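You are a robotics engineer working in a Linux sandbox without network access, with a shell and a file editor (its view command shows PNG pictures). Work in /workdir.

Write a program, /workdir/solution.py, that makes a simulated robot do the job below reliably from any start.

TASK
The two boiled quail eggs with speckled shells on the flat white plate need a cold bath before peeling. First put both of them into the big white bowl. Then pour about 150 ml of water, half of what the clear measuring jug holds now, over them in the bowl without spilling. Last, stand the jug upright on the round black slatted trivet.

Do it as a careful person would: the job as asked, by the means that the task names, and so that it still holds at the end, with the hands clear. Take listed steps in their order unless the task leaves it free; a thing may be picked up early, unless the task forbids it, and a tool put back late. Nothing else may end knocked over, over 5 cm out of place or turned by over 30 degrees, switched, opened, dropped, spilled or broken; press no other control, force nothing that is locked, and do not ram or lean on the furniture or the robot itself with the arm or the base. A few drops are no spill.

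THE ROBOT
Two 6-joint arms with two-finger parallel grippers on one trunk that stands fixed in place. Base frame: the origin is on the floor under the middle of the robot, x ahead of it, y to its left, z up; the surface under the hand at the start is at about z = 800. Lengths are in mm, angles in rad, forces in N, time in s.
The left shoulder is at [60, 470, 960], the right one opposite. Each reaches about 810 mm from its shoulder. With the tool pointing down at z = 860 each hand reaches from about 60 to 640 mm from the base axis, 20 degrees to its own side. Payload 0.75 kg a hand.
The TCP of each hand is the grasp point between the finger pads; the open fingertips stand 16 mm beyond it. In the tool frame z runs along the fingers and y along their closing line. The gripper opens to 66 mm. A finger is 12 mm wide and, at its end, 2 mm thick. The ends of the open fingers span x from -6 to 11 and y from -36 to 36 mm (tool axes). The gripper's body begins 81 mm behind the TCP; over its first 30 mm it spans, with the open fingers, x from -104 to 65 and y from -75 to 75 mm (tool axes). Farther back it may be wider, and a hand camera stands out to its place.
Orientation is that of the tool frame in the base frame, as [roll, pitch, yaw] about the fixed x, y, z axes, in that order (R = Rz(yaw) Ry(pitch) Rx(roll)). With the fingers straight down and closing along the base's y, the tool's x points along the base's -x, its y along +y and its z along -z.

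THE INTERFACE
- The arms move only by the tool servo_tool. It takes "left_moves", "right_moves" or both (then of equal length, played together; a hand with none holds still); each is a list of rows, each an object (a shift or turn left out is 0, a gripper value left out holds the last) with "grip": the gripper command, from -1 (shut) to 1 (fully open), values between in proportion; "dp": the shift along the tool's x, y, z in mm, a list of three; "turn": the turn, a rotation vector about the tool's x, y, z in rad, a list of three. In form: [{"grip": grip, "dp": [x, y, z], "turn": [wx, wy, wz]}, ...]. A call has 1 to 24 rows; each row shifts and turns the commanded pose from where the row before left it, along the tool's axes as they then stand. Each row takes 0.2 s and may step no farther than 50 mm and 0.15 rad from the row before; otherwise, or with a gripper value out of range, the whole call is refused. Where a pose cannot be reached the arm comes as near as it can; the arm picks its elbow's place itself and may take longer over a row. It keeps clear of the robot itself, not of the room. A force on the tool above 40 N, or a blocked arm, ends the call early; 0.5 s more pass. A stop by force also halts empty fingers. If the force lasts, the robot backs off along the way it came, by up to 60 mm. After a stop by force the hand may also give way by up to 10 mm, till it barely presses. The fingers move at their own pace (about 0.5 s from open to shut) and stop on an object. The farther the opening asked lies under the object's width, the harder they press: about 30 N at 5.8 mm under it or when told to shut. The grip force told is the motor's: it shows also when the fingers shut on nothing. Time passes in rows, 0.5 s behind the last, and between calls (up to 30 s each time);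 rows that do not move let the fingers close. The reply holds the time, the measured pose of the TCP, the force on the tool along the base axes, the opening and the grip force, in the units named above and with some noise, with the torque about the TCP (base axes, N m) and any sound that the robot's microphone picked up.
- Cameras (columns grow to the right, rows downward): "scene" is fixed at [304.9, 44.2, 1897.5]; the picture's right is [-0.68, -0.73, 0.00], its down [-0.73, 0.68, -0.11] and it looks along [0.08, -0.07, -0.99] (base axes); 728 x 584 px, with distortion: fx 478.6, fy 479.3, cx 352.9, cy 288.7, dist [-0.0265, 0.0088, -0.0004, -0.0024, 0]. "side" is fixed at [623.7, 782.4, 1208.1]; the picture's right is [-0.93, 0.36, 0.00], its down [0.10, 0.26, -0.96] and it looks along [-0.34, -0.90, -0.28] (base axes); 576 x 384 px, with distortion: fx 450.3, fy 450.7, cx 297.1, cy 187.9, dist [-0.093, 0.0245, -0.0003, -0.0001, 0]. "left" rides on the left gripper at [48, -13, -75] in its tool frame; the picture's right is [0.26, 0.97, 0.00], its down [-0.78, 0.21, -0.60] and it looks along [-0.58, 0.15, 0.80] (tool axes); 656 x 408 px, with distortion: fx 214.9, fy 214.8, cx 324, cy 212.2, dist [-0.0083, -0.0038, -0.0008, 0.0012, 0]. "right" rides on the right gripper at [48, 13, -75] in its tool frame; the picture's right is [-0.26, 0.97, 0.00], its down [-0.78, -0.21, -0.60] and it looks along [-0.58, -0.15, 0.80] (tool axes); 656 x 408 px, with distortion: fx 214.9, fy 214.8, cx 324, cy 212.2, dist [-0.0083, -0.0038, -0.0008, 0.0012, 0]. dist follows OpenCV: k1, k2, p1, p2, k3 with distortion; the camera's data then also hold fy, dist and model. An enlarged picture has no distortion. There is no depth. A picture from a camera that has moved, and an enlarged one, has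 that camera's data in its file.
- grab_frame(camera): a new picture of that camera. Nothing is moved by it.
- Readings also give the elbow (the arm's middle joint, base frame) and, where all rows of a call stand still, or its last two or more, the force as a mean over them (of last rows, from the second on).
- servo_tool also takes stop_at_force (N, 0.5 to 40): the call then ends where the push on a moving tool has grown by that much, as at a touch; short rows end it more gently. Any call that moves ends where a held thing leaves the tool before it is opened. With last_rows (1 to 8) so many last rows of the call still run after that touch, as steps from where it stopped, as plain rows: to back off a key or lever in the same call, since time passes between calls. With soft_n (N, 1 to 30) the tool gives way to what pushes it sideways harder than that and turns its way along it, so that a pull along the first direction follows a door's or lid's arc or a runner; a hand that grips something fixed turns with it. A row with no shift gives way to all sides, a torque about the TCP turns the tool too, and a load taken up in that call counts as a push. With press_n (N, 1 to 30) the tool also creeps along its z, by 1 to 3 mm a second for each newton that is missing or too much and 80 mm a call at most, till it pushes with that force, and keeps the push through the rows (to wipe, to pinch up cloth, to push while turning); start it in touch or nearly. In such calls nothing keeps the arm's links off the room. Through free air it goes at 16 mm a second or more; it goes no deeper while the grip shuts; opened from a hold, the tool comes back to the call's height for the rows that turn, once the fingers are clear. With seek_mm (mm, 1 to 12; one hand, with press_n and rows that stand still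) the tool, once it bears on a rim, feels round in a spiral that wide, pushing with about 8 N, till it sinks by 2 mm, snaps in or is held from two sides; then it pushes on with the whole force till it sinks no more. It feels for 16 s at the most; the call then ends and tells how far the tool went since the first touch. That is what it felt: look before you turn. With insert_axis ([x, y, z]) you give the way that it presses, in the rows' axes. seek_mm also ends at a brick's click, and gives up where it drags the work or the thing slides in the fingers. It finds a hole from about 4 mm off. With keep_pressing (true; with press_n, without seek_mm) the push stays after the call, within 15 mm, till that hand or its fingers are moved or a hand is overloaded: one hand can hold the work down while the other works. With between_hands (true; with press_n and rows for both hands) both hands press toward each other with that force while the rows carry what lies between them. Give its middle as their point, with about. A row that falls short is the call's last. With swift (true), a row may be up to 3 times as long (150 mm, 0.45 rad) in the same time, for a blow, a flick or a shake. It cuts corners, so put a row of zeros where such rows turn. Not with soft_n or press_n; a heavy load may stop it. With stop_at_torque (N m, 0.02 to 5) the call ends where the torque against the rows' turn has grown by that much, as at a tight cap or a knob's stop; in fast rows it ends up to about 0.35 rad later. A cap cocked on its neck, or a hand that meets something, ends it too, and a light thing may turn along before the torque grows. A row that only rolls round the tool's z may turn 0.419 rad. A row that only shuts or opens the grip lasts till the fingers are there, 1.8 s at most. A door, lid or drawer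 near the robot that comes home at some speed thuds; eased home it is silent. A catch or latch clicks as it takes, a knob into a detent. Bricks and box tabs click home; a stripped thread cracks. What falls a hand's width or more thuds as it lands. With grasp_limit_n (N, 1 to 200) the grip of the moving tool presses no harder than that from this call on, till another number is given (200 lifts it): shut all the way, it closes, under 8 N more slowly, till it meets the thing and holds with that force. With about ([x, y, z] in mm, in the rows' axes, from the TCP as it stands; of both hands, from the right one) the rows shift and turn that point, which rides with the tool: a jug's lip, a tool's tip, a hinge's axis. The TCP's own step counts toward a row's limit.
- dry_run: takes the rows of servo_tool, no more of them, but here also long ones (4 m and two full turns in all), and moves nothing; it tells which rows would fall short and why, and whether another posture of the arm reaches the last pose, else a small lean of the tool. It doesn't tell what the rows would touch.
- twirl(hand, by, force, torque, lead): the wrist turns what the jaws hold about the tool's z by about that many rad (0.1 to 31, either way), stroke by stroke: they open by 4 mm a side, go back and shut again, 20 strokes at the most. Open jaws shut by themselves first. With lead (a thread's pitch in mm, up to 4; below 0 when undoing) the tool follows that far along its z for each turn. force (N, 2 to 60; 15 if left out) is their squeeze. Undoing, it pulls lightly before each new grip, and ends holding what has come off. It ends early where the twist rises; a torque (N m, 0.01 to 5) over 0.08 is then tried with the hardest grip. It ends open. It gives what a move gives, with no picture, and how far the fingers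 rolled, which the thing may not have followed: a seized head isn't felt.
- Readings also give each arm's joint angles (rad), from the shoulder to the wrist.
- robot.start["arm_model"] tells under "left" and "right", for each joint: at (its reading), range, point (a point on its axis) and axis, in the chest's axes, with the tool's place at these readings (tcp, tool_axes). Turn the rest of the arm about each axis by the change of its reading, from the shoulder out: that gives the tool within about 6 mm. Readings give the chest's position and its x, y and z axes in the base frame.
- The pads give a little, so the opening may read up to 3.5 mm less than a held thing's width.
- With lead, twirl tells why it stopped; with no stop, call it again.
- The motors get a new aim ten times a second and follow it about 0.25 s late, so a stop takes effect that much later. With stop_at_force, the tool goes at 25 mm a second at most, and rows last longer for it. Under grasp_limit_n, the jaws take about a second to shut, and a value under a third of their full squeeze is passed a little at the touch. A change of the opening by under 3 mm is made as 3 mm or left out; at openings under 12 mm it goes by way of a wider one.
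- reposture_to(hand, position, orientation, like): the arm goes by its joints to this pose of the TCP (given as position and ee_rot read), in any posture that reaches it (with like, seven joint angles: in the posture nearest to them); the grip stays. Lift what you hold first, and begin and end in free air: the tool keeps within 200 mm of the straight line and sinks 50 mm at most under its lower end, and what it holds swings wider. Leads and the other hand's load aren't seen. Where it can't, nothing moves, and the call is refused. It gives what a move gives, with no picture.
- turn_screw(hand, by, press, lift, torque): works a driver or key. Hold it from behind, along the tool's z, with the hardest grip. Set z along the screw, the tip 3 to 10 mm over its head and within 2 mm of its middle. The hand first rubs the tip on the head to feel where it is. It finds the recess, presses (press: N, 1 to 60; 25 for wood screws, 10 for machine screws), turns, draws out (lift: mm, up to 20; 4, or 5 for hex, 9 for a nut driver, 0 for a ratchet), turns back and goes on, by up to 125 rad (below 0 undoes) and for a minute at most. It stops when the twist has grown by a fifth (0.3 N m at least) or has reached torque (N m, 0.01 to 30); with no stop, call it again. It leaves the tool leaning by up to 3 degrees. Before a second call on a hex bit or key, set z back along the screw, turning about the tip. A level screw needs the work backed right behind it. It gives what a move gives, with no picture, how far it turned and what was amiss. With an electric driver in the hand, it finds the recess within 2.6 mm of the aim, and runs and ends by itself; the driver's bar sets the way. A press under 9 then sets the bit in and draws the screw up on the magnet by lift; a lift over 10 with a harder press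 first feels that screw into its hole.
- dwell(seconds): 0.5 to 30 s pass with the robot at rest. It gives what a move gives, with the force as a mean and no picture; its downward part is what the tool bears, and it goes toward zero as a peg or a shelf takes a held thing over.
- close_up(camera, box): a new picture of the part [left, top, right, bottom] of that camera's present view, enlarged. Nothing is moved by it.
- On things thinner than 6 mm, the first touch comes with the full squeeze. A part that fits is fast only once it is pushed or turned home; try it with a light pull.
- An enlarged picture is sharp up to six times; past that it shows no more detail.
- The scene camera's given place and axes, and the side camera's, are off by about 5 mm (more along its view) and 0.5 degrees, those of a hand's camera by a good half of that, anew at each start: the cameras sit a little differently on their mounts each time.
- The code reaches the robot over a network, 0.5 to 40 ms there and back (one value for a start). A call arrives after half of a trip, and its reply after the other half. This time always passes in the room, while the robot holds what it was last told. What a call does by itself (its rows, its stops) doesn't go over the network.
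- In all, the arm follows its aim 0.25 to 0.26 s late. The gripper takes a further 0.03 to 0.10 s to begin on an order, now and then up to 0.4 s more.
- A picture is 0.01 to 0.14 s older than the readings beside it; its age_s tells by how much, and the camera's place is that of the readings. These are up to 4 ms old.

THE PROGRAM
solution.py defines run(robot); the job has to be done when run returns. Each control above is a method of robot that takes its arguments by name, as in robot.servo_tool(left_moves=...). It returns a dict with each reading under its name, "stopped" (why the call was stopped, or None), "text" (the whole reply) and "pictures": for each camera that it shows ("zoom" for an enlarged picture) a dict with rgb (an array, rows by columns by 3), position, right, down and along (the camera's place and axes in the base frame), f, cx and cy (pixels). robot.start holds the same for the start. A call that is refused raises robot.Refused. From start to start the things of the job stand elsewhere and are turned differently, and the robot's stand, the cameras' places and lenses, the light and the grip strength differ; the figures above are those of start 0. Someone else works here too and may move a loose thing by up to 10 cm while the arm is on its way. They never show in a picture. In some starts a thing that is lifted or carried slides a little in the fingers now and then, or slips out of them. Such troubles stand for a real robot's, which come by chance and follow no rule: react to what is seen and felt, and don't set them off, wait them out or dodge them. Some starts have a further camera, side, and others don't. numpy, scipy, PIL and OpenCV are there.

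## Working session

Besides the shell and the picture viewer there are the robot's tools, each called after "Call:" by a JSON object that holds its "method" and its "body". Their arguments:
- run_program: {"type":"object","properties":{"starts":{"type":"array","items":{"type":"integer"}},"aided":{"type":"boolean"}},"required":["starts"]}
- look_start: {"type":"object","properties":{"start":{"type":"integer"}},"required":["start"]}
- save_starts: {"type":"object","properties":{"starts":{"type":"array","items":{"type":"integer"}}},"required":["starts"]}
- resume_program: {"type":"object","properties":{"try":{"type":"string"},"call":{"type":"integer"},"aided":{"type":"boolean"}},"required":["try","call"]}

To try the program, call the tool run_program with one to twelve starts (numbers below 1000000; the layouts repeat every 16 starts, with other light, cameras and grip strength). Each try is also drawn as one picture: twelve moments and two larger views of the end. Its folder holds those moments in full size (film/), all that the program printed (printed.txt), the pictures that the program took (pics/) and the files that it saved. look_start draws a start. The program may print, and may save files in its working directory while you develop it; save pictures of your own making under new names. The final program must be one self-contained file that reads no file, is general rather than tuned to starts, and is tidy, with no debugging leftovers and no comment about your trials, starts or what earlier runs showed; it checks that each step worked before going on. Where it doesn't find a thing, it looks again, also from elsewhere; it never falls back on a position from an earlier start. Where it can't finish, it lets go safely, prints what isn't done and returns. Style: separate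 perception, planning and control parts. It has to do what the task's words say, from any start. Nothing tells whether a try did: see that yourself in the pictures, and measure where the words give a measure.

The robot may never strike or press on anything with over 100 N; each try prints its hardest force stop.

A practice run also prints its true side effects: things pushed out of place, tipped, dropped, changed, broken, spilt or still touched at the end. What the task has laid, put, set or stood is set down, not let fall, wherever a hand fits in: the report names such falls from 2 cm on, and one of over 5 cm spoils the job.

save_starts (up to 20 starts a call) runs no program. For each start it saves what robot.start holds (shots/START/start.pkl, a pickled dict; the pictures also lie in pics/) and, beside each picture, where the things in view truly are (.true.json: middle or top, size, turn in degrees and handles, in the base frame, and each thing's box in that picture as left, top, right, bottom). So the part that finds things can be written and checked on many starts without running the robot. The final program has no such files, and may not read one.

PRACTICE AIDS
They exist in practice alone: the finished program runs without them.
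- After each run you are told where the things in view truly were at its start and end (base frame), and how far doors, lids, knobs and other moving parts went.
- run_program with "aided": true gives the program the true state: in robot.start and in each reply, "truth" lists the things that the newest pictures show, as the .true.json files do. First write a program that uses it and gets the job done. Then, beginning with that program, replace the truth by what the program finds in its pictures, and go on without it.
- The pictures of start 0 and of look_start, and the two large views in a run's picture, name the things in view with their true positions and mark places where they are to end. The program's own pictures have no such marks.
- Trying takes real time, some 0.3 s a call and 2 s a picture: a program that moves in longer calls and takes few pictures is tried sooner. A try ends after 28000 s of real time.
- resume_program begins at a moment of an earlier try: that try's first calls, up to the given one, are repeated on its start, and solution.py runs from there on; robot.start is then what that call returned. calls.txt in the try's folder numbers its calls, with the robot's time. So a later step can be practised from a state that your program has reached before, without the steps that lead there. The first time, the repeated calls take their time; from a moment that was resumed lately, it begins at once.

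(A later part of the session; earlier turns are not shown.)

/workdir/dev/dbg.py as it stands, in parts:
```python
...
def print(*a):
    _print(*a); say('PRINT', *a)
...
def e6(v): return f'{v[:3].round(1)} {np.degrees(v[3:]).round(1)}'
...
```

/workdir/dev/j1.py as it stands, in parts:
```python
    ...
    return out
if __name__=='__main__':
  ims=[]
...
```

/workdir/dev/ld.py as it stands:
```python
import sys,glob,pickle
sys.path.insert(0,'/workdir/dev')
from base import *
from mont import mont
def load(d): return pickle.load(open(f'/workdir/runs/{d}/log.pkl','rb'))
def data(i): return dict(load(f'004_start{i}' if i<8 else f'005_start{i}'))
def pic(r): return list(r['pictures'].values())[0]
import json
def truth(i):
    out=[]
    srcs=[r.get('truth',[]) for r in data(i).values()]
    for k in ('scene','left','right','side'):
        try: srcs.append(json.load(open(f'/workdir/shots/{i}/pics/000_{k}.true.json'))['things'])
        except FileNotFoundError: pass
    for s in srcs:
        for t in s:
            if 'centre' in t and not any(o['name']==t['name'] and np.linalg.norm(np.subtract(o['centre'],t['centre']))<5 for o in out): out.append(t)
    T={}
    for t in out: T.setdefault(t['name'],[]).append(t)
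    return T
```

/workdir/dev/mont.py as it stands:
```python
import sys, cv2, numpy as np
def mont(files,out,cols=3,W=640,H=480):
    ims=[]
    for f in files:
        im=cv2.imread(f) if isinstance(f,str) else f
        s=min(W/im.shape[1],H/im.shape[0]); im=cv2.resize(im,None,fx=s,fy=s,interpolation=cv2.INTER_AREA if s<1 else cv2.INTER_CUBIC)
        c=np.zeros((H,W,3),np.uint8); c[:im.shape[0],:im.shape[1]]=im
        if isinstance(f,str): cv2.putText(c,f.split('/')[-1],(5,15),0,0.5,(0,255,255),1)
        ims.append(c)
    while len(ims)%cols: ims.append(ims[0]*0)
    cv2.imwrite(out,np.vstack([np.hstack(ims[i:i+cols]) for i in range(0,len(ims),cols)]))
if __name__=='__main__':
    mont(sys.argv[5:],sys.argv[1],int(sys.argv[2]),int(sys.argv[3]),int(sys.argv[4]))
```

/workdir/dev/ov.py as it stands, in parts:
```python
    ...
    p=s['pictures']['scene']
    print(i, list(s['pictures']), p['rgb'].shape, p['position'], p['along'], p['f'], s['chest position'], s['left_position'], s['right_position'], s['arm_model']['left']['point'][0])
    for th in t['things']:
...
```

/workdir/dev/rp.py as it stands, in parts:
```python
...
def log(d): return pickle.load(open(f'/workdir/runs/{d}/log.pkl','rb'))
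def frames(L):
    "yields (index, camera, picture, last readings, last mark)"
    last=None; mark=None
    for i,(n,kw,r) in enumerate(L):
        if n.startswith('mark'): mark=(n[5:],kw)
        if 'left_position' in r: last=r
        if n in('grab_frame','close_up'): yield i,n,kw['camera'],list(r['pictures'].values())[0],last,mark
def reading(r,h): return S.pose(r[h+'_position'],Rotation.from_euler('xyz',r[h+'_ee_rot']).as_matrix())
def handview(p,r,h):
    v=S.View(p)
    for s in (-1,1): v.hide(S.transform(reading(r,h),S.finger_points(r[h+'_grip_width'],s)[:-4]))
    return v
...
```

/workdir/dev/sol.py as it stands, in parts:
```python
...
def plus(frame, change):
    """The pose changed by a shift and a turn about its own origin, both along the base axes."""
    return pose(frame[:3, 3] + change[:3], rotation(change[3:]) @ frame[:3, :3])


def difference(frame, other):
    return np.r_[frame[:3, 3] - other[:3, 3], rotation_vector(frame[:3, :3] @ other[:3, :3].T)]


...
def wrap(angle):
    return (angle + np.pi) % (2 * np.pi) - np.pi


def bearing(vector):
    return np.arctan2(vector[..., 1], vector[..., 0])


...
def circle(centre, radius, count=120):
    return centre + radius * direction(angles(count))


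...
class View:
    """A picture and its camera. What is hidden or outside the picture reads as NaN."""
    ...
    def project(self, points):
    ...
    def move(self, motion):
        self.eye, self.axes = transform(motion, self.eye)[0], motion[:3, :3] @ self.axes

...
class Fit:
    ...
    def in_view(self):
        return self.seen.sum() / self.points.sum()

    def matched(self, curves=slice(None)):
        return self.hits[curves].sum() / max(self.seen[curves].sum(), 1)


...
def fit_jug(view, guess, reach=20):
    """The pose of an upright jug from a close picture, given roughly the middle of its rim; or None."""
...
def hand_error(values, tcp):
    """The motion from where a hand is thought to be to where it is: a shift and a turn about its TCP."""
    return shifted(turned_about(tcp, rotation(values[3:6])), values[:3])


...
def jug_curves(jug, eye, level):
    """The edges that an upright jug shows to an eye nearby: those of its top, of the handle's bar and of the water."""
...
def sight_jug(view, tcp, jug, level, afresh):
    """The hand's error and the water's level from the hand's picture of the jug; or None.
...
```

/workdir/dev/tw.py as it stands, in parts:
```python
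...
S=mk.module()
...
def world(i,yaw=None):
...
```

View /workdir/dev/m.png

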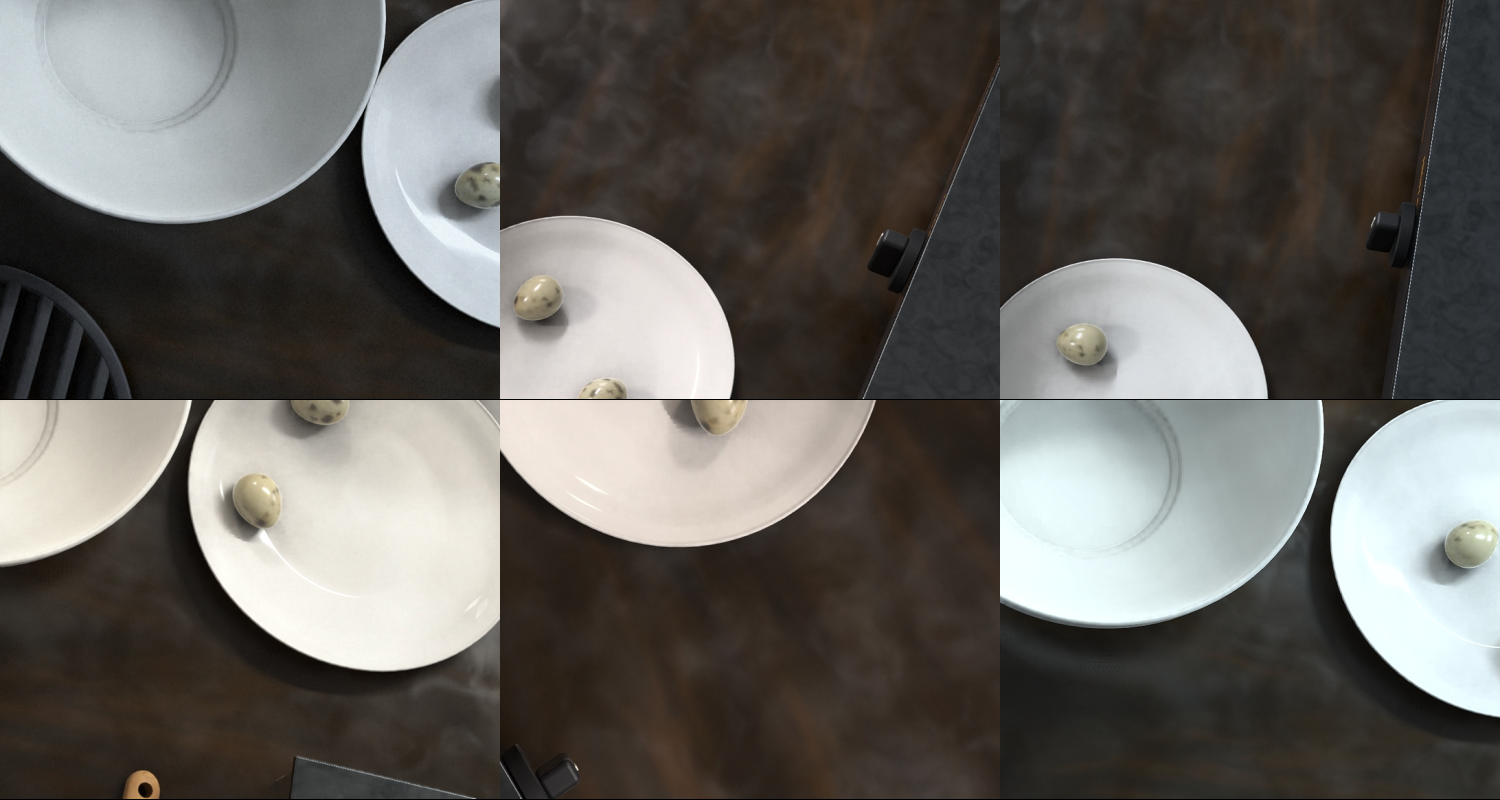

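Call:
{"method": "run_program", "body": {"starts": [15,0,7], "aided": true}}

```text
start 15: the program ran to its end; ended at 183 s after 145 calls; force stops 0; side effects: none; picture: runs/011_start15/film.png
truly, at the start (base frame, mm): quail egg middle [415.0, 275.0, 819.0], turned -144.0 degrees; serving bowl middle [370.0, 10.0, 850.0], turned -90.0 degrees; quail egg middle [358.0, 301.0, 819.0], turned 112.0 degrees; measuring jug middle [365.0, -242.0, 872.0], turned -146.0 degrees; trivet middle [628.0, -37.0, 809.0], turned -7.0 degrees; side plate middle [380.0, 250.0, 810.0], turned -90.0 degrees; cup of peas middle [530.0, -290.0, 838.0], turned -90.0 degrees; right burner knob middle [539.0, 382.0, 851.0], turned to 0.0 degrees (shut 0.0, open 160.0)
truly, at the end (base frame, mm): quail egg middle [357.0, 22.0, 821.0], turned -57.0 degrees; serving bowl middle [370.0, 10.0, 850.0], turned -90.0 degrees; quail egg middle [380.0, -26.0, 821.0], turned 117.0 degrees; measuring jug middle [641.0, -49.0, 890.0], turned -90.0 degrees; trivet middle [628.0, -37.0, 809.0], turned -7.0 degrees
truly, parts that move: right burner knob turns from 0 (shut) to 160 (open) degrees: 0 at the start, 0 to 0 on the way, 0 at the end; dial turns from 0 (shut) to 355 (open) degrees: 0 at the start, 0 to 0 on the way, 0 at the end
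Done, with about 221 ml in the bowl.

start 0: the program ran to its end; ended at 202 s after 154 calls; force stops 0; side effects: none; picture: runs/011_start0/film.png
truly, at the start (base frame, mm): quail egg middle [441.0, 195.0, 819.0], turned -128.0 degrees; serving bowl middle [363.0, -56.0, 850.0], turned 1.0 degrees; quail egg middle [364.0, 260.0, 819.0], turned 88.0 degrees; measuring jug middle [290.0, -310.0, 872.0], turned -90.0 degrees; trivet middle [651.0, -71.0, 809.0], turned -152.0 degrees; side plate middle [380.0, 200.0, 810.0], turned -90.0 degrees; cup of peas middle [530.0, -340.0, 838.0], turned -90.0 degrees
truly, at the end (base frame, mm): quail egg middle [354.0, -36.0, 821.0], turned 145.0 degrees; serving bowl middle [363.0, -56.0, 850.0], turned 1.0 degrees; quail egg middle [371.0, -70.0, 821.0], turned -97.0 degrees; measuring jug middle [642.0, -43.0, 890.0], turned 172.0 degrees; trivet middle [651.0, -71.0, 809.0], turned -152.0 degrees
truly, parts that move: right burner knob turns from 0 (shut) to 160 (open) degrees: 0 at the start, 0 to 0 on the way, 0 at the end; top counter unit drawer slides from 0 (shut) to 475 (open) mm: 0 at the start, 0 to 0 on the way, 0 at the end; dial turns from 0 (shut) to 355 (open) degrees: 0 at the start, 0 to 0 on the way, 0 at the end
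Done, with about 231 ml in the bowl.

start 7: the program ran to its end; ended at 131 s after 141 calls; force stops 0; side effects: none; picture: runs/011_start7/film.png
truly, at the start (base frame, mm): quail egg middle [379.0, 195.0, 819.0], turned -173.0 degrees; serving bowl middle [370.0, -40.0, 850.0], turned -90.0 degrees; quail egg middle [327.0, 177.0, 819.0], turned -141.0 degrees; measuring jug middle [336.0, -295.0, 872.0], turned 100.0 degrees; trivet middle [598.0, -108.0, 809.0], turned -1.0 degrees; side plate middle [380.0, 200.0, 810.0], turned -90.0 degrees; right burner knob middle [539.0, 332.0, 851.0], turned to 0.0 degrees (shut 0.0, open 160.0); cup of peas middle [530.0, -340.0, 838.0], turned -90.0 degrees
truly, at the end (base frame, mm): quail egg middle [388.0, -71.0, 821.0], turned -63.0 degrees; serving bowl middle [370.0, -40.0, 850.0], turned -90.0 degrees; quail egg middle [352.0, -61.0, 821.0], turned 125.0 degrees; measuring jug middle [371.0, -270.0, 872.0], turned 85.0 degrees; trivet middle [598.0, -108.0, 809.0], turned -1.0 degrees
truly, parts that move: right burner knob turns from 0 (shut) to 160 (open) degrees: 0 at the start, 0 to 0 on the way, 0 at the end
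Looking again, because the right arm: stopped in row 3 (right hand): the held thing left the tool; the commanded pose is now the measured one.
Looking again, because the jug cannot be reached or brought to its place.
Looking again, because the jug cannot be reached or brought to its place.
Looking again, because the jug cannot be reached or brought to its place.
Looking again, because the jug cannot be reached or brought to its place.
Looking again, because the jug cannot be reached or brought to its place.
Looking again, because the jug cannot be reached or brought to its place.
Looking again, because the jug cannot be reached or brought to its place.
Looking again, because the jug cannot be reached or brought to its place.
Looking again, because the jug cannot be reached or brought to its place.
Looking again, because the jug cannot be reached or brought to its place.
Looking again, because the jug cannot be reached or brought to its place.
Looking again, because the jug cannot be reached or brought to its place.
Looking again, because the jug cannot be reached or brought to its place.
Not done: the water is not poured; the jug is not on the trivet
```

```bash
cd /workdir/runs; cat 011_start15/trace.txt; grep -A70 PLAN 011_start0/trace.txt | cut -c1-170; grep -A16 PLAN 011_start7/trace.txt | head -24 | cut -c1-220
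```

```text
[7] SURVEY bowl [360.  14. 898.] plate [369. 256. 818.] trivet [620. -31. 818.] jug [ 369. -232.  800.] 33 eggs [array([405., 281.]), array([348., 307.])] cups 2
[7] PICK left [405. 281. 819.] -2.49 0
[10]   error left [-9.8  6.8 -1.8] [-1. -0.  0.] at [394. 286. 956.]
[10]   egg shift [-1.1 -2.   0. ] -7
[12]   reach [403. 278. 870.] miss [-0.5  1.2 -1.6] [ 0.3  0.1 -0.1] lag [-1.  0. -7.] w 44.0
[13]   egg shift [-0.7 -0.5  0. ] -3
[14]   reach [402. 278. 852.] miss [0.3 0.3 1.1] [-0.2  0.1 -0.1] lag [-1.  1. -6.] w 44.0
[16]   reach [402. 278. 828.] miss [-0.   2.  -0.2] [-0.1 -0.2 -0.1] lag [-1.  3. -7.] w 44.0
[18]   closed 25.7
[19]   reach [402. 276. 950.] miss [ 2.7 -0.8  6.3] [-0.5 -2.   0. ] lag [ 2. -1. 13.] w 25.7
[21]   error left [-11.8  13.6  -2.6] [-1.2 -0.   0.2] at [ 349.   39. 1028.]
[25]   reach [348.  31. 832.] miss [ -0.3   2.1 -12. ] [ 1.3  0.7 -0.2] lag [-2.  0. -5.] w 25.7
[27]   reach [348.  31. 950.] miss [ 2.2 -1.2  9.2] [-1.5 -1.2 -0.4] lag [ 2. -1. 15.] w 37.7
[33] SURVEY bowl [360.  14. 898.] plate [369. 256. 818.] trivet [620. -31. 818.] jug [ 369. -232.  800.] 33 eggs [array([348.,  27.]), array([348., 307.])] cups 2
[33] PICK left [348. 307. 819.] 5.1 0
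[36]   error left [-9.6 12.8 -4.3] [-1.2  0.1 -0.1] at [341. 312. 952.]
[36]   egg shift [1.2 1.  0. ] -2
[38]   reach [350. 306. 870.] miss [-1.5  0.  -0.1] [ 0.  -0.2 -0.3] lag [-1. -0. -5.] w 43.7
[39]   egg shift [-0.3  0.5  0. ] -1
[41]   reach [350. 307. 852.] miss [1.5 0.2 1.9] [-0.1 -0.2  0.2] lag [-2.  2. -5.] w 43.7
[43]   reach [350. 307. 828.] miss [-0.1 -0.2 -0.3] [-0.2  0.1  0.1] lag [-3.  2. -7.] w 43.7
[45]   closed 26.0
[46]   reach [349. 307. 950.] miss [ 2.6 -1.1  2.8] [-0.4 -1.5 -0.1] lag [ 2. -1. 10.] w 26.0
[48]   error left [-12.1  19.1  -2.2] [-3.1  0.7 -0.1] at [ 374.    4. 1029.]
[52]   reach [372.  -5. 832.] miss [ -0.9   0.9 -12.5] [1.1 0.9 0.1] lag [-3. -0. -6.] w 26.0
[54]   reach [372.  -5. 950.] miss [ 0.1 -1.5  9.8] [-1.5 -0.9 -0.1] lag [ 0. -1. 16.] w 38.0
[60] SURVEY bowl [360.  14. 898.] plate [369. 256. 818.] trivet [619. -33. 818.] jug [ 369. -232.  800.] 33 eggs [array([372., -23.]), array([348.,  27.])] cups 2
[60] PLAN 0.67 HandleGrasp(hand='right', side=-1, pitch=0.96, skew=0.0, flip=False) pour 105 rest [619. -33. 818.] 90 h 935.0
[63]   error right [-9.5  7.4  1.4] [-0.2  2.   3.2] at [ 210. -175. 1073.]
[63]   content 294
[64]   reach [ 261. -239. 1015.] miss [ 2.3 -3.7  5. ] [ 0.7 -0.5  0. ] lag [ 2. -3.  4.] w 38.0
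[66]   reach [ 261. -239.  925.] miss [-1.2  1.6 -0.9] [-0.4  0.2  0.1] lag [-1. -1. -3.] w 38.0
[67]   error right [-9.1  6.6  0.4] [0.1 1.2 3.3] at [ 263. -242.  925.]
[67]   content 304
[70]   reach [ 289. -282.  889.] miss [ 0.2 -1.8  0.4] [0.1 0.3 0. ] lag [ 1. -4. -4.] w 37.7
[72]   closed 9.8
[73]   reach [ 289. -282.  924.] miss [ 2.9  1.4 -1.3] [ 1.4 -1.9  0.1] lag [ 2.  1. 11.] w 10.0
[74]   reach [ 289. -282. 1024.] miss [1.5 0.1 1.4] [ 0.6 -1.  -0.1] lag [ 4.  1. 12.] w 10.0
[76]   water 0  | jug off [19. -1. -3.] tilt true 8 bel 1.4 dyaw -1
[81]   water 0  | jug off [19. -3. -2.] tilt true 55 bel 51.2 dyaw -1
[84]   water 0  | jug off [19. -3. -1.] tilt true 57 bel 53.3 dyaw -1
[87]   water 0  | jug off [20. -4. -1.] tilt true 59 bel 54.8 dyaw -1
[90]   water 0  | jug off [19. -3. -1.] tilt true 60 bel 56.4 dyaw -1
[93]   water 0  | jug off [20. -3. -1.] tilt true 62 bel 58.1 dyaw -1
[96]   water 53  | jug off [19. -3. -0.] tilt true 63 bel 60.0 dyaw -1
[99]   water 62  | jug off [19. -3.  0.] tilt true 64 bel 61.4 dyaw -0
[102]   water 76  | jug off [18. -2. -0.] tilt true 66 bel 63.6 dyaw -0
[105]   water 101  | jug off [18. -2.  0.] tilt true 67 bel 64.9 dyaw 0
[108]   water 114  | jug off [18. -1. -0.] tilt true 68 bel 66.5 dyaw 0
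[111]   water 114  | jug off [17. -1.  1.] tilt true 69 bel 67.5 dyaw 1
[114]   water 139  | jug off [18. -2. -0.] tilt true 70 bel 68.4 dyaw 1
[117]   water 222  | jug off [18. -2.  1.] tilt true 70 bel 68.7 dyaw 2
[121]   follow_up False  | jug off [18. -0.  2.] tilt true 5 bel 1.5 dyaw -0
[124]   follow_up False  | jug off [19. -4.  2.] tilt true 4 bel 1.2 dyaw -0
[126]   reach [ 617. -128.  937.] miss [-0.7  1.1 -1.2] [ 0.   0.4 -0.1] lag [2. 2. 0.] w 9.4
[136]   let go at [624. -31. 817.] lag [2. 2. 0.] | jug off [17. -2.  3.] tilt true 2 bel 1.4 dyaw 1
[139]   reach [ 569. -127.  939.] miss [ 0.4 -0.8  0.9] [-0.2 -0.3  0.3] lag [-0.  1. 21.] w 38.4
[140]   reach [ 569. -127.  989.] miss [ 1.9 -0.3  6.7] [ 1.  -0.5 -0.1] lag [ 1.  1. 26.] w 38.4
[145]   water 221  
[145] SURVEY bowl [360.  14. 898.] plate [369. 256. 818.] trivet [622. -33. 818.] jug [634. -30. 818.] 90 eggs [] cups 2
[145] PRINT Done, with about 221 ml in the bowl.
[61] PLAN 2.18 HandleGrasp(hand='right', side=1, pitch=0.87, skew=0.0, flip=True) pour 15 rest [652. -68. 818.] -10 h 935.0
[64]   error right [ 1.9 -0.2 -4.3] [-0.2 -1.  -0.9] at [ 349. -387.  979.]
[64]   content 294
[65]   reach [ 348. -388.  979.] miss [ 1.3 -0.2 -1.8] [-0.8  0.3  0.3] lag [ 1. -0. -1.] w 38.1
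[67]   reach [ 348. -388.  929.] miss [-0.3 -0.9 -0.4] [-0.2  0.2 -0.2] lag [ 0. -2. -5.] w 38.1
[68]   error right [-0.1 -1.2 -5.5] [-0.3 -0.7 -1.2] at [ 346. -389.  929.]
[68]   content 313
[71]   reach [ 300. -388.  889.] miss [-1.5  1.4 -0.3] [ 0.  -0.2  0.1] lag [-1.  1.  4.] w 37.8
[73]   closed 9.7
[74]   reach [ 300. -388.  924.] miss [ 3.   0.7 -1.1] [ 1.3 -1.7  0.5] lag [ 2.  1. 11.] w 9.7
[75]   reach [ 300. -388. 1024.] miss [-3.4  1.5  0.8] [-0.  -0.5  0. ] lag [-0.  2. 12.] w 9.7
[78]   water 0  | jug off [-6. 20. -7.] tilt true 2 bel 0.5 dyaw 3
[83]   water 0  | jug off [-10.  18.  -5.] tilt true 52 bel 51.2 dyaw 1
[86]   water 0  | jug off [-10.  18.  -5.] tilt true 54 bel 53.2 dyaw 1
[89]   water 0  | jug off [-10.  18.  -5.] tilt true 56 bel 54.9 dyaw 1
[92]   water 0  | jug off [-10.  18.  -5.] tilt true 57 bel 56.6 dyaw 1
[95]   water 0  | jug off [-10.  18.  -5.] tilt true 59 bel 58.5 dyaw 1
[98]   water 0  | jug off [-10.  18.  -4.] tilt true 61 bel 60.2 dyaw 1
[101]   water 9  | jug off [-10.  18.  -4.] tilt true 62 bel 62.0 dyaw 1
[104]   water 55  | jug off [-10.  18.  -3.] tilt true 64 bel 63.6 dyaw 1
[107]   water 64  | jug off [-10.  18.  -4.] tilt true 65 bel 65.3 dyaw 1
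[110]   water 85  | jug off [-9. 19. -3.] tilt true 66 bel 66.8 dyaw 1
[113]   water 104  | jug off [-10.  18.  -3.] tilt true 68 bel 68.4 dyaw 0
[116]   water 120  | jug off [-9. 18. -3.] tilt true 69 bel 70.0 dyaw 1
[119]   water 138  | jug off [-9. 19. -3.] tilt true 70 bel 70.9 dyaw -0
[122]   water 143  | jug off [-9. 18. -3.] tilt true 71 bel 71.5 dyaw 1
[125]   water 231  | jug off [-9. 19. -3.] tilt true 71 bel 71.7 dyaw 0
[129]   follow_up False  | jug off [-5. 20. -3.] tilt true 2 bel 2.2 dyaw 2
[133]   follow_up False  | jug off [ 4. 22. -0.] tilt true 2 bel 1.7 dyaw 2
[135]   reach [559. -53. 937.] miss [-0.5  0.2 -0.8] [-0.3  0.2  0.2] lag [-0.  1. -1.] w 9.2
[144]   let go at [654. -65. 820.] lag [-0.  1. -1.] | jug off [ 3. 20. -1.] tilt true 1 bel 0.8 dyaw 2
[147]   reach [551. -98. 949.] miss [-1.7 -1.5  2.4] [ 0.  -0.6 -0.1] lag [-1. -2. 19.] w 38.1
[148]   reach [551. -98. 999.] miss [0.8 0.7 5.3] [ 0.1 -0.8 -0.1] lag [-0. -1. 23.] w 38.1
[154]   water 231  
[154] SURVEY bowl [371. -56. 898.] plate [384. 199. 818.] trivet [652. -68. 818.] jug [660. -42. 818.] -6 eggs [] cups 2
[154] PRINT Done, with about 231 ml in the bowl.
[61] PLAN 1.05 HandleGrasp(hand='right', side=1, pitch=0.87, skew=0.0, flip=False) pour -30 rest [ 603. -107.  818.] 20 h 935.0
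[64]   error right [ 5.  20.   6.4] [ 1.4 -3.7  0.3] at [ 215. -210. 1080.]
[64]   content 294
[65]   reach [ 281. -222. 1019.] miss [ 0.6  0.6 -5.1] [-1.2  0.5  0.1] lag [ 0.  0. -4.] w 37.9
[67]   reach [ 281. -222.  929.] miss [-1.3  0.3  1.1] [-0.1  0.1  0.1] lag [-3. -1. -6.] w 37.9
[68]   error right [ 1.  21.2  0.7] [ 0.6 -2.9  0.8] at [ 278. -221.  922.]
[68]   content 289
[71]   reach [ 328. -215.  889.] miss [ 1.4 -1.3 -0.6] [ 0.4 -0.1 -0.3] lag [ 2.  1. -3.] w 37.8
[73]   closed 8.5
[74]   reach [ 328. -215.  924.] miss [2.6 3.4 0.3] [ 0.1 -1.1  0.9] lag [ 2.  3. 12.] w 9.5
[75]    STOP stopped in row 3 (right hand): the held thing left the tool; the commanded pose is now the measured one
[75] PRINT Looking again, because the right arm: stopped in row 3 (right hand): the held thing left the tool; the commanded pose is now the measured one.
[81] SURVEY bowl [374. -38. 898.] plate [386. 204. 818.] trivet [ 603. -107.  818.] jug [ 373. -285.  800.] -97 eggs [array([393., -70.]), array([357., -61.])] cups 1
[81] PLAN NONE
[81] PRINT Looking again, because the jug cannot be reached or brought to its place.
[86] SURVEY bowl [374. -38. 898.] plate [386. 204. 818.] trivet [ 603. -107.  818.] jug [ 373. -285.  800.] -97 eggs [array([393., -70.]), array([358., -61.])] cups 1
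[86] PLAN NONE
[86] PRINT Looking again, because the jug cannot be reached or brought to its place.
[91] SURVEY bowl [374. -38. 898.] plate [386. 204. 818.] trivet [ 603. -107.  818.] jug [ 373. -284.  800.] -98 eggs [array([394., -70.]), array([357., -61.])] cups 1
[91] PLAN NONE
[91] PRINT Looking again, because the jug cannot be reached or brought to its place.
[96] SURVEY bowl [374. -38. 898.] plate [386. 204. 818.] trivet [ 603. -107.  818.] jug [ 373. -284.  800.] -97 eggs [array([393., -70.]), array([357., -61.])] cups 1
[96] PLAN NONE
[96] PRINT Looking again, because the jug cannot be reached or brought to its place.
```

View /workdir/runs/011_start15/film.png

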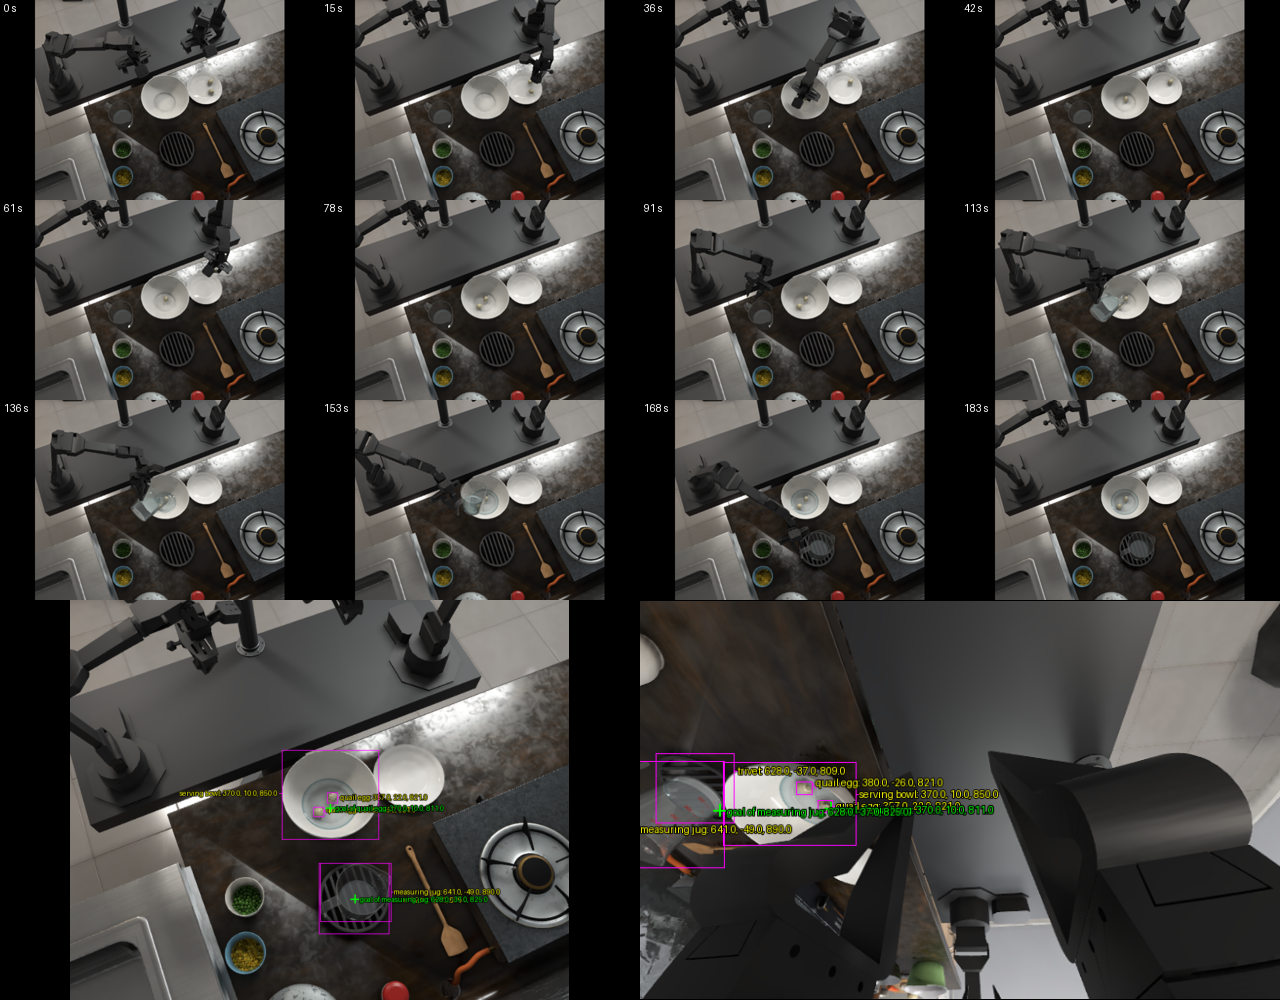

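```bash
cd /workdir/dev; cat > v.py <<'EOF'
from rp import *
import sys
"v.py run cols W H n1 n2 ... : pictures by call number"
def calls(L): return [x for x in L if not x[0].startswith('mark')]
if __name__=='__main__':
    ims=[]
    cols,W,Hh=map(int,sys.argv[1:4])
    for a in sys.argv[4:]:
        if not a.isdigit(): C=calls(log(a)); run=a; continue
        p=list(C[int(a)][2]['pictures'].values())[0]; im=np.ascontiguousarray(p['rgb'][...,::-1]); cv2.putText(im,f'{run} {a}',(5,20),0,.6,(0,255,255),1); ims.append(im)
    mont(ims,'m.png',cols,W,Hh)
EOF
python v.py 4 500 400 011_start15 108 111 114 117 145 011_start0 119 122 125; cp m.png m1.png; python v.py 2 800 500 011_start7 64 68; sed -n 68,80p ../runs/011_start7/calls.txt | cut -c1-200; python - <<'EOF'
from v import *
C=calls(log('011_start7'))
for i in range(70,78):
    r=C[i][2]; print(i,r.get('text','')[:900].replace('\n',' | ') if i==75 else '',r.get('right_position'),r.get('right_grip_width'),r.get('right_gripper_force'),r.get('right_force'),[ (t['centre'],t.get('tilt'),t['yaw']) for t in r.get('truth',[]) if 'jug' in t['name']])
EOF
```

```text
68 96.4 s grab_frame
69 97.9 s servo_tool
70 99.0 s servo_tool
71 100.2 s servo_tool
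72 101.1 s servo_tool
73 102.2 s dwell
74 104.5 s servo_tool
75 106.0 s servo_tool
76 110.3 s servo_tool
77 110.3 s grab_frame
78 111.3 s close_up
79 111.5 s close_up
80 111.8 s close_up
70  [308.9, -240.4, 898.7] 37.9 0.1 [-6.7, -8.5, 2.4] [([336.0, -295.0, 872.0], 0, 100.0)]
71  [325.6, -235.4, 889.2] 37.8 0.2 [-10.3, -7.3, 3.4] [([342.0, -295.0, 873.0], 0, 96.0)]
72  [327.7, -235.6, 889.4] 8.5 33.1 [-6.2, -5.4, 3.7] [([342.0, -293.0, 873.0], 0, 96.0)]
73  [327.8, -235.6, 889.4] 8.5 33.0 [-5.8, -4.9, 3.4] [([342.0, -293.0, 872.0], 0, 96.0)]
74  [324.4, -240.1, 923.3] 9.5 32.9 [0.8, -2.6, -15.3] [([351.0, -292.0, 886.0], 16, 102.0)]
75 time: 106.0 | left_position: [34.2, 179.1, 1129.3] | left_ee_rot: [3.131, -0.004, 1.484] | left_force: [-0.2, 0.7, -0.6] | left_wrist_torque: [-0.13, 0.06, 0.0] | left_grip_width: 37.9 | left_gripper_force: 0.0 | left_joint angles: [1.667, -0.197, 0.0, 1.555, -0.012, 1.789, 0.005] | left_elbow: [60.0, 470.0, 1266.0] | right_position: [326.1, -237.8, 955.9] | right_ee_rot: [-2.997, 0.806, -2.913] | right_force: [1.2, 1.2, 2.1] | right_wrist_torque: [0.01, 0.08, -0.05] | right_grip_width: 0.0 | right_gripper_force: 26.0 | right_joint angles: [1.084, -0.154, 0.0, 2.339, -1.063, 0.812, 1.632] | right_elbow: [66.1, -458.8, 1266.0] | right joints allow a turn about the tool's z of: [1.396, -4.538] | chest position: [-0.1, -0.0, 959.9] | chest axes: [[1.0, 0.0, 0.0], [0.0, 1.0, 0.0], [0.0, 0.0, 1.0]] | stopped in row 3 (right hand): the held thing left the tool; the commanded pose is now the measured one [326.1, -237.8, 955.9] 0.0 26.0 [1.2, 1.2, 2.1] [([371.0, -270.0, 872.0], 0, 85.0)]
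76  [34.1, -179.5, 1119.3] 0.0 26.0 [0.3, -0.1, -9.3] [([371.0, -270.0, 872.0], 0, 85.0)]
77  None None None None [([371.0, -270.0, 872.0], 0, 85.0)]
```

View /workdir/dev/m1.png

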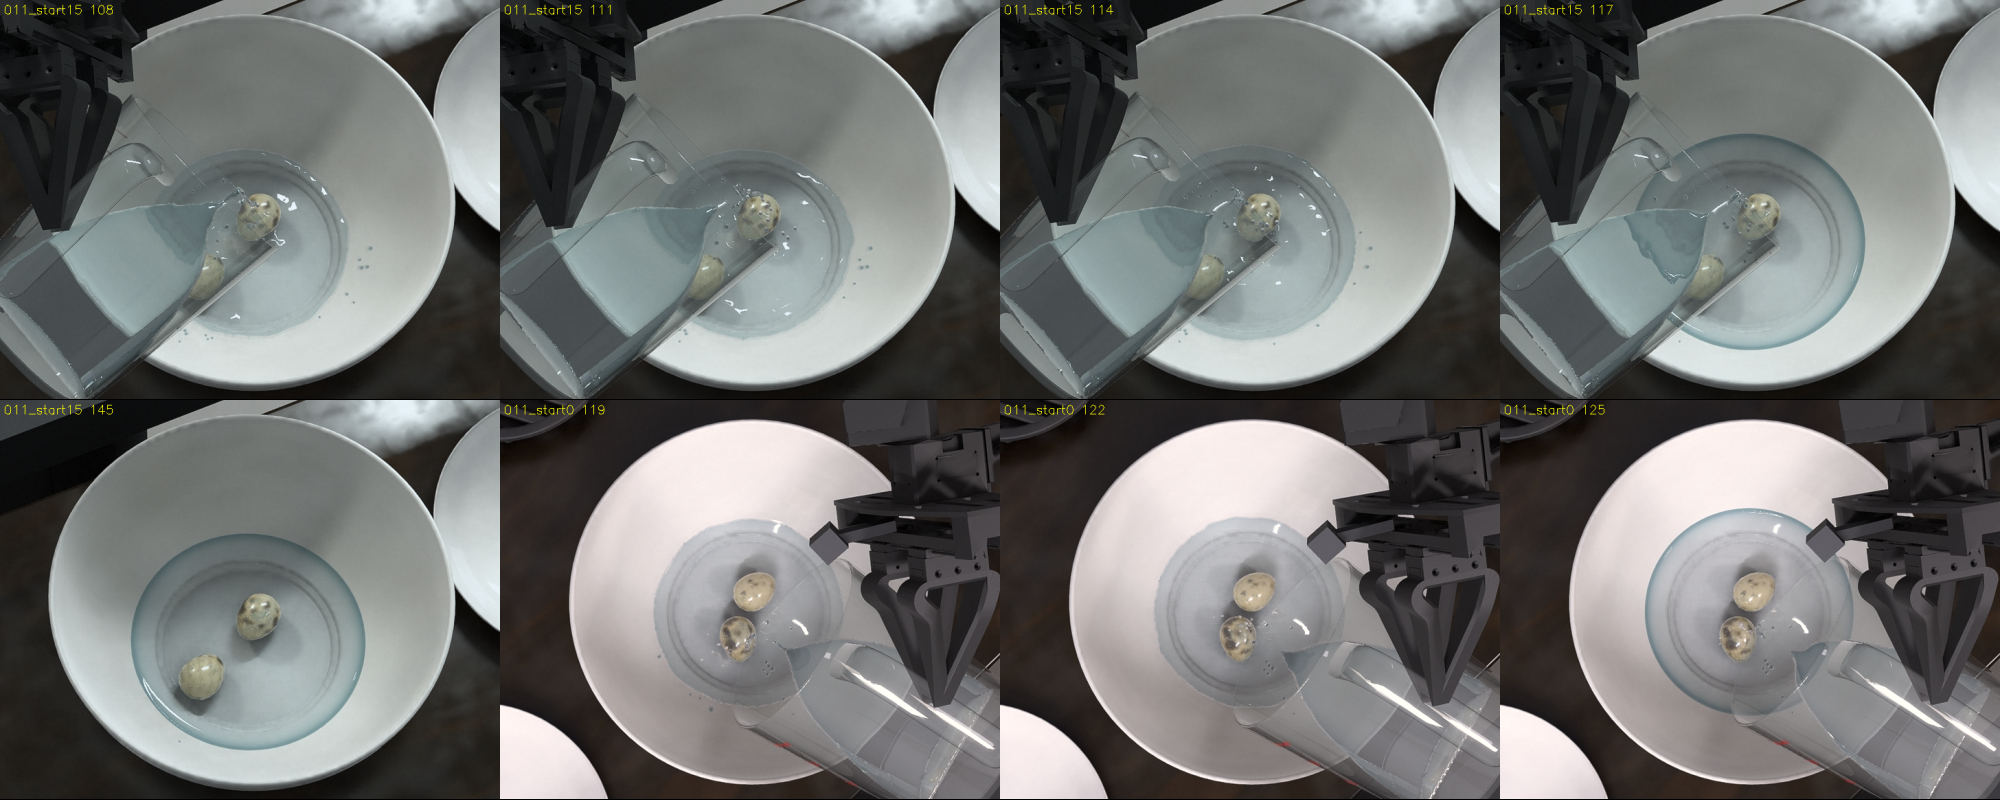

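View /workdir/dev/m.png

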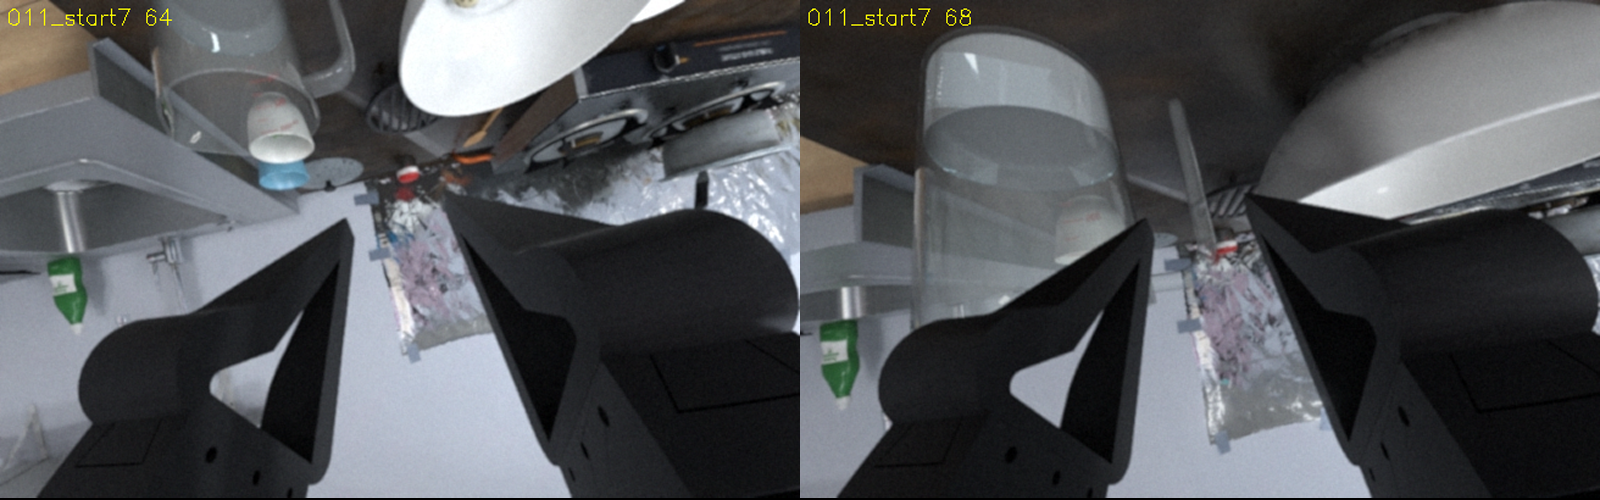

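```bash
cd /workdir/dev; cat > j4.py <<'EOF'
from v import *
import sys
def jug_looks(run):
    L=log(run); last=None
    for i,(n,kw,r) in enumerate(L):
        if 'left_position' in r: last=r
        if n=='mark:jug':
            h=kw['hand']; p=L[i+1][2]['pictures'][h]; rd=reading(last,h); v=handview(p,last,h); bel=S.plus(rd,kw['error']); v.move(bel@np.linalg.inv(rd))
            yield kw,p,v,rd,bel
if __name__=='__main__':
  orig=S.fit_curves; fits=[]
  def fc(*a,**k): f=orig(*a,**k); fits.append(f); return f
  S.fit_curves=fc
  ims=[]
  for run in sys.argv[1:]:
    for kw,p,v,rd,bel in jug_looks(run):
        jug=kw['world']['jug']; r=S.sight_jug(v,bel[:3,3],jug,44.5,kw['afresh']); f=max(fits,key=lambda f:f.hits.sum()); fits.clear()
        mo=S.hand_error(f.values,bel[:3,3])
        print(run,r is not None,e6(S.difference(mo@bel,rd)),f.values[6].round(1),f'view {f.in_view():.2f} all {f.matched():.2f} handle {f.matched(S.HANDLE_CURVES):.2f}',f.hits)
        v.move(mo); im=cv2.resize(bgr(S.View(p),g=.75),None,fx=2,fy=2,interpolation=cv2.INTER_CUBIC)
        for cu in S.jug_curves(jug,v.eye,f.values[6]):
            for q in v.project(cu): cv2.circle(im,tuple(np.clip(q*2+.5,-9,9999).round().astype(int)),1,(0,255,0),-1)
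        ims.append(im[:520])
  mont(ims,'m.png',2,1000,400)
EOF
python j4.py 011_start7 011_start15 011_start0
python - <<'EOF'
from tw import *
from ld import data,pic
import re
src=open('/workdir/dev/sol.py').read()
for top,wd in ((134,27),(132,27),(132,22),(130,24),(131,26),(129,26)):
    S.HANDLE_TOP,S.HANDLE_WIDTH=top,wd; out=[]
    for i in range(16):
        w,eye=world(i); d=data(i)
        j=S.fit_jug(S.View(pic(d['measuring jug'])),w.jug[:3,3]+[0,0,144])
        out.append(np.degrees(S.wrap(S.bearing(j[:3,0])-S.bearing(w.jug[:3,0]))))
    print(top,wd,np.round(out,1),np.std(out).round(2))
EOF
```

```text
011_start7 True [ 5.  20.   6.4] [ 1.4 -3.7  0.3] 44.1 view 0.67 all 0.64 handle 0.89 [91 11 11 14 11  0  0  0  0  0  9]
011_start7 True [ 1.  21.2  0.7] [ 0.6 -2.9  0.8] 43.8 view 0.59 all 0.74 handle 0.67 [ 1  7  0 24 17  7 14 13 28 22 15]
011_start15 True [-9.5  7.4  1.4] [-0.2  2.   3.2] 41.9 view 0.66 all 0.66 handle 0.60 [101   3  12   9  14   0   0   0   0   0   9]
011_start15 True [-9.1  6.6  0.4] [0.1 1.2 3.3] 45.8 view 0.34 all 0.71 handle 0.68 [ 0  0  3 16 23  6  0 10  1  8 15]
011_start0 True [ 1.9 -0.2 -4.3] [-0.2 -1.  -0.9] 41.5 view 0.57 all 0.79 handle 0.61 [101  11   2  19  13   2   0   0   0   0   5]
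011_start0 True [-0.1 -1.2 -5.5] [-0.3 -0.7 -1.2] 46.9 view 0.41 all 0.57 handle 0.49 [31 10  0 24  4  3  0  0  0  0  8]
134 27 [-0.8 -1.6 -1.7  1.1  2.1  1.8  2.1 -2.4  2.3  1.3 -0.7 -2.2 -1.5 -1.8 -1.  -0.9] 1.65
132 27 [-0.8 -1.1 -1.8  1.   1.5  1.6  1.9 -2.2  2.1 -0.2 -0.7 -2.1  0.3 -1.2 -0.9 -1.1] 1.39
132 22 [ 1.   0.7 -0.3 -0.8 -0.3 -0.4  0.3 -0.6  0.5  0.7 -0.1 -0.4  0.4 -0.3  0.9  0.4] 0.55
130 24 [ 0.3  0.6 -1.  -1.5 -0.3  0.2  0.5 -0.8  0.9  1.3  0.5  0.2  0.8  0.3  0.3 -0.3] 0.73
131 26 [-0.4 -0.5 -1.6  0.6  0.8  1.1  1.4 -1.7  1.6  0.2  1.3 -1.7 -0.2 -0.7 -0.5 -0.9] 1.08
129 26 [-0.4  0.  -1.8  0.6  0.2  0.9  1.1 -1.4 -1.1  0.7  1.1 -1.6  0.4 -0.2  2.3 -1.3] 1.13
```

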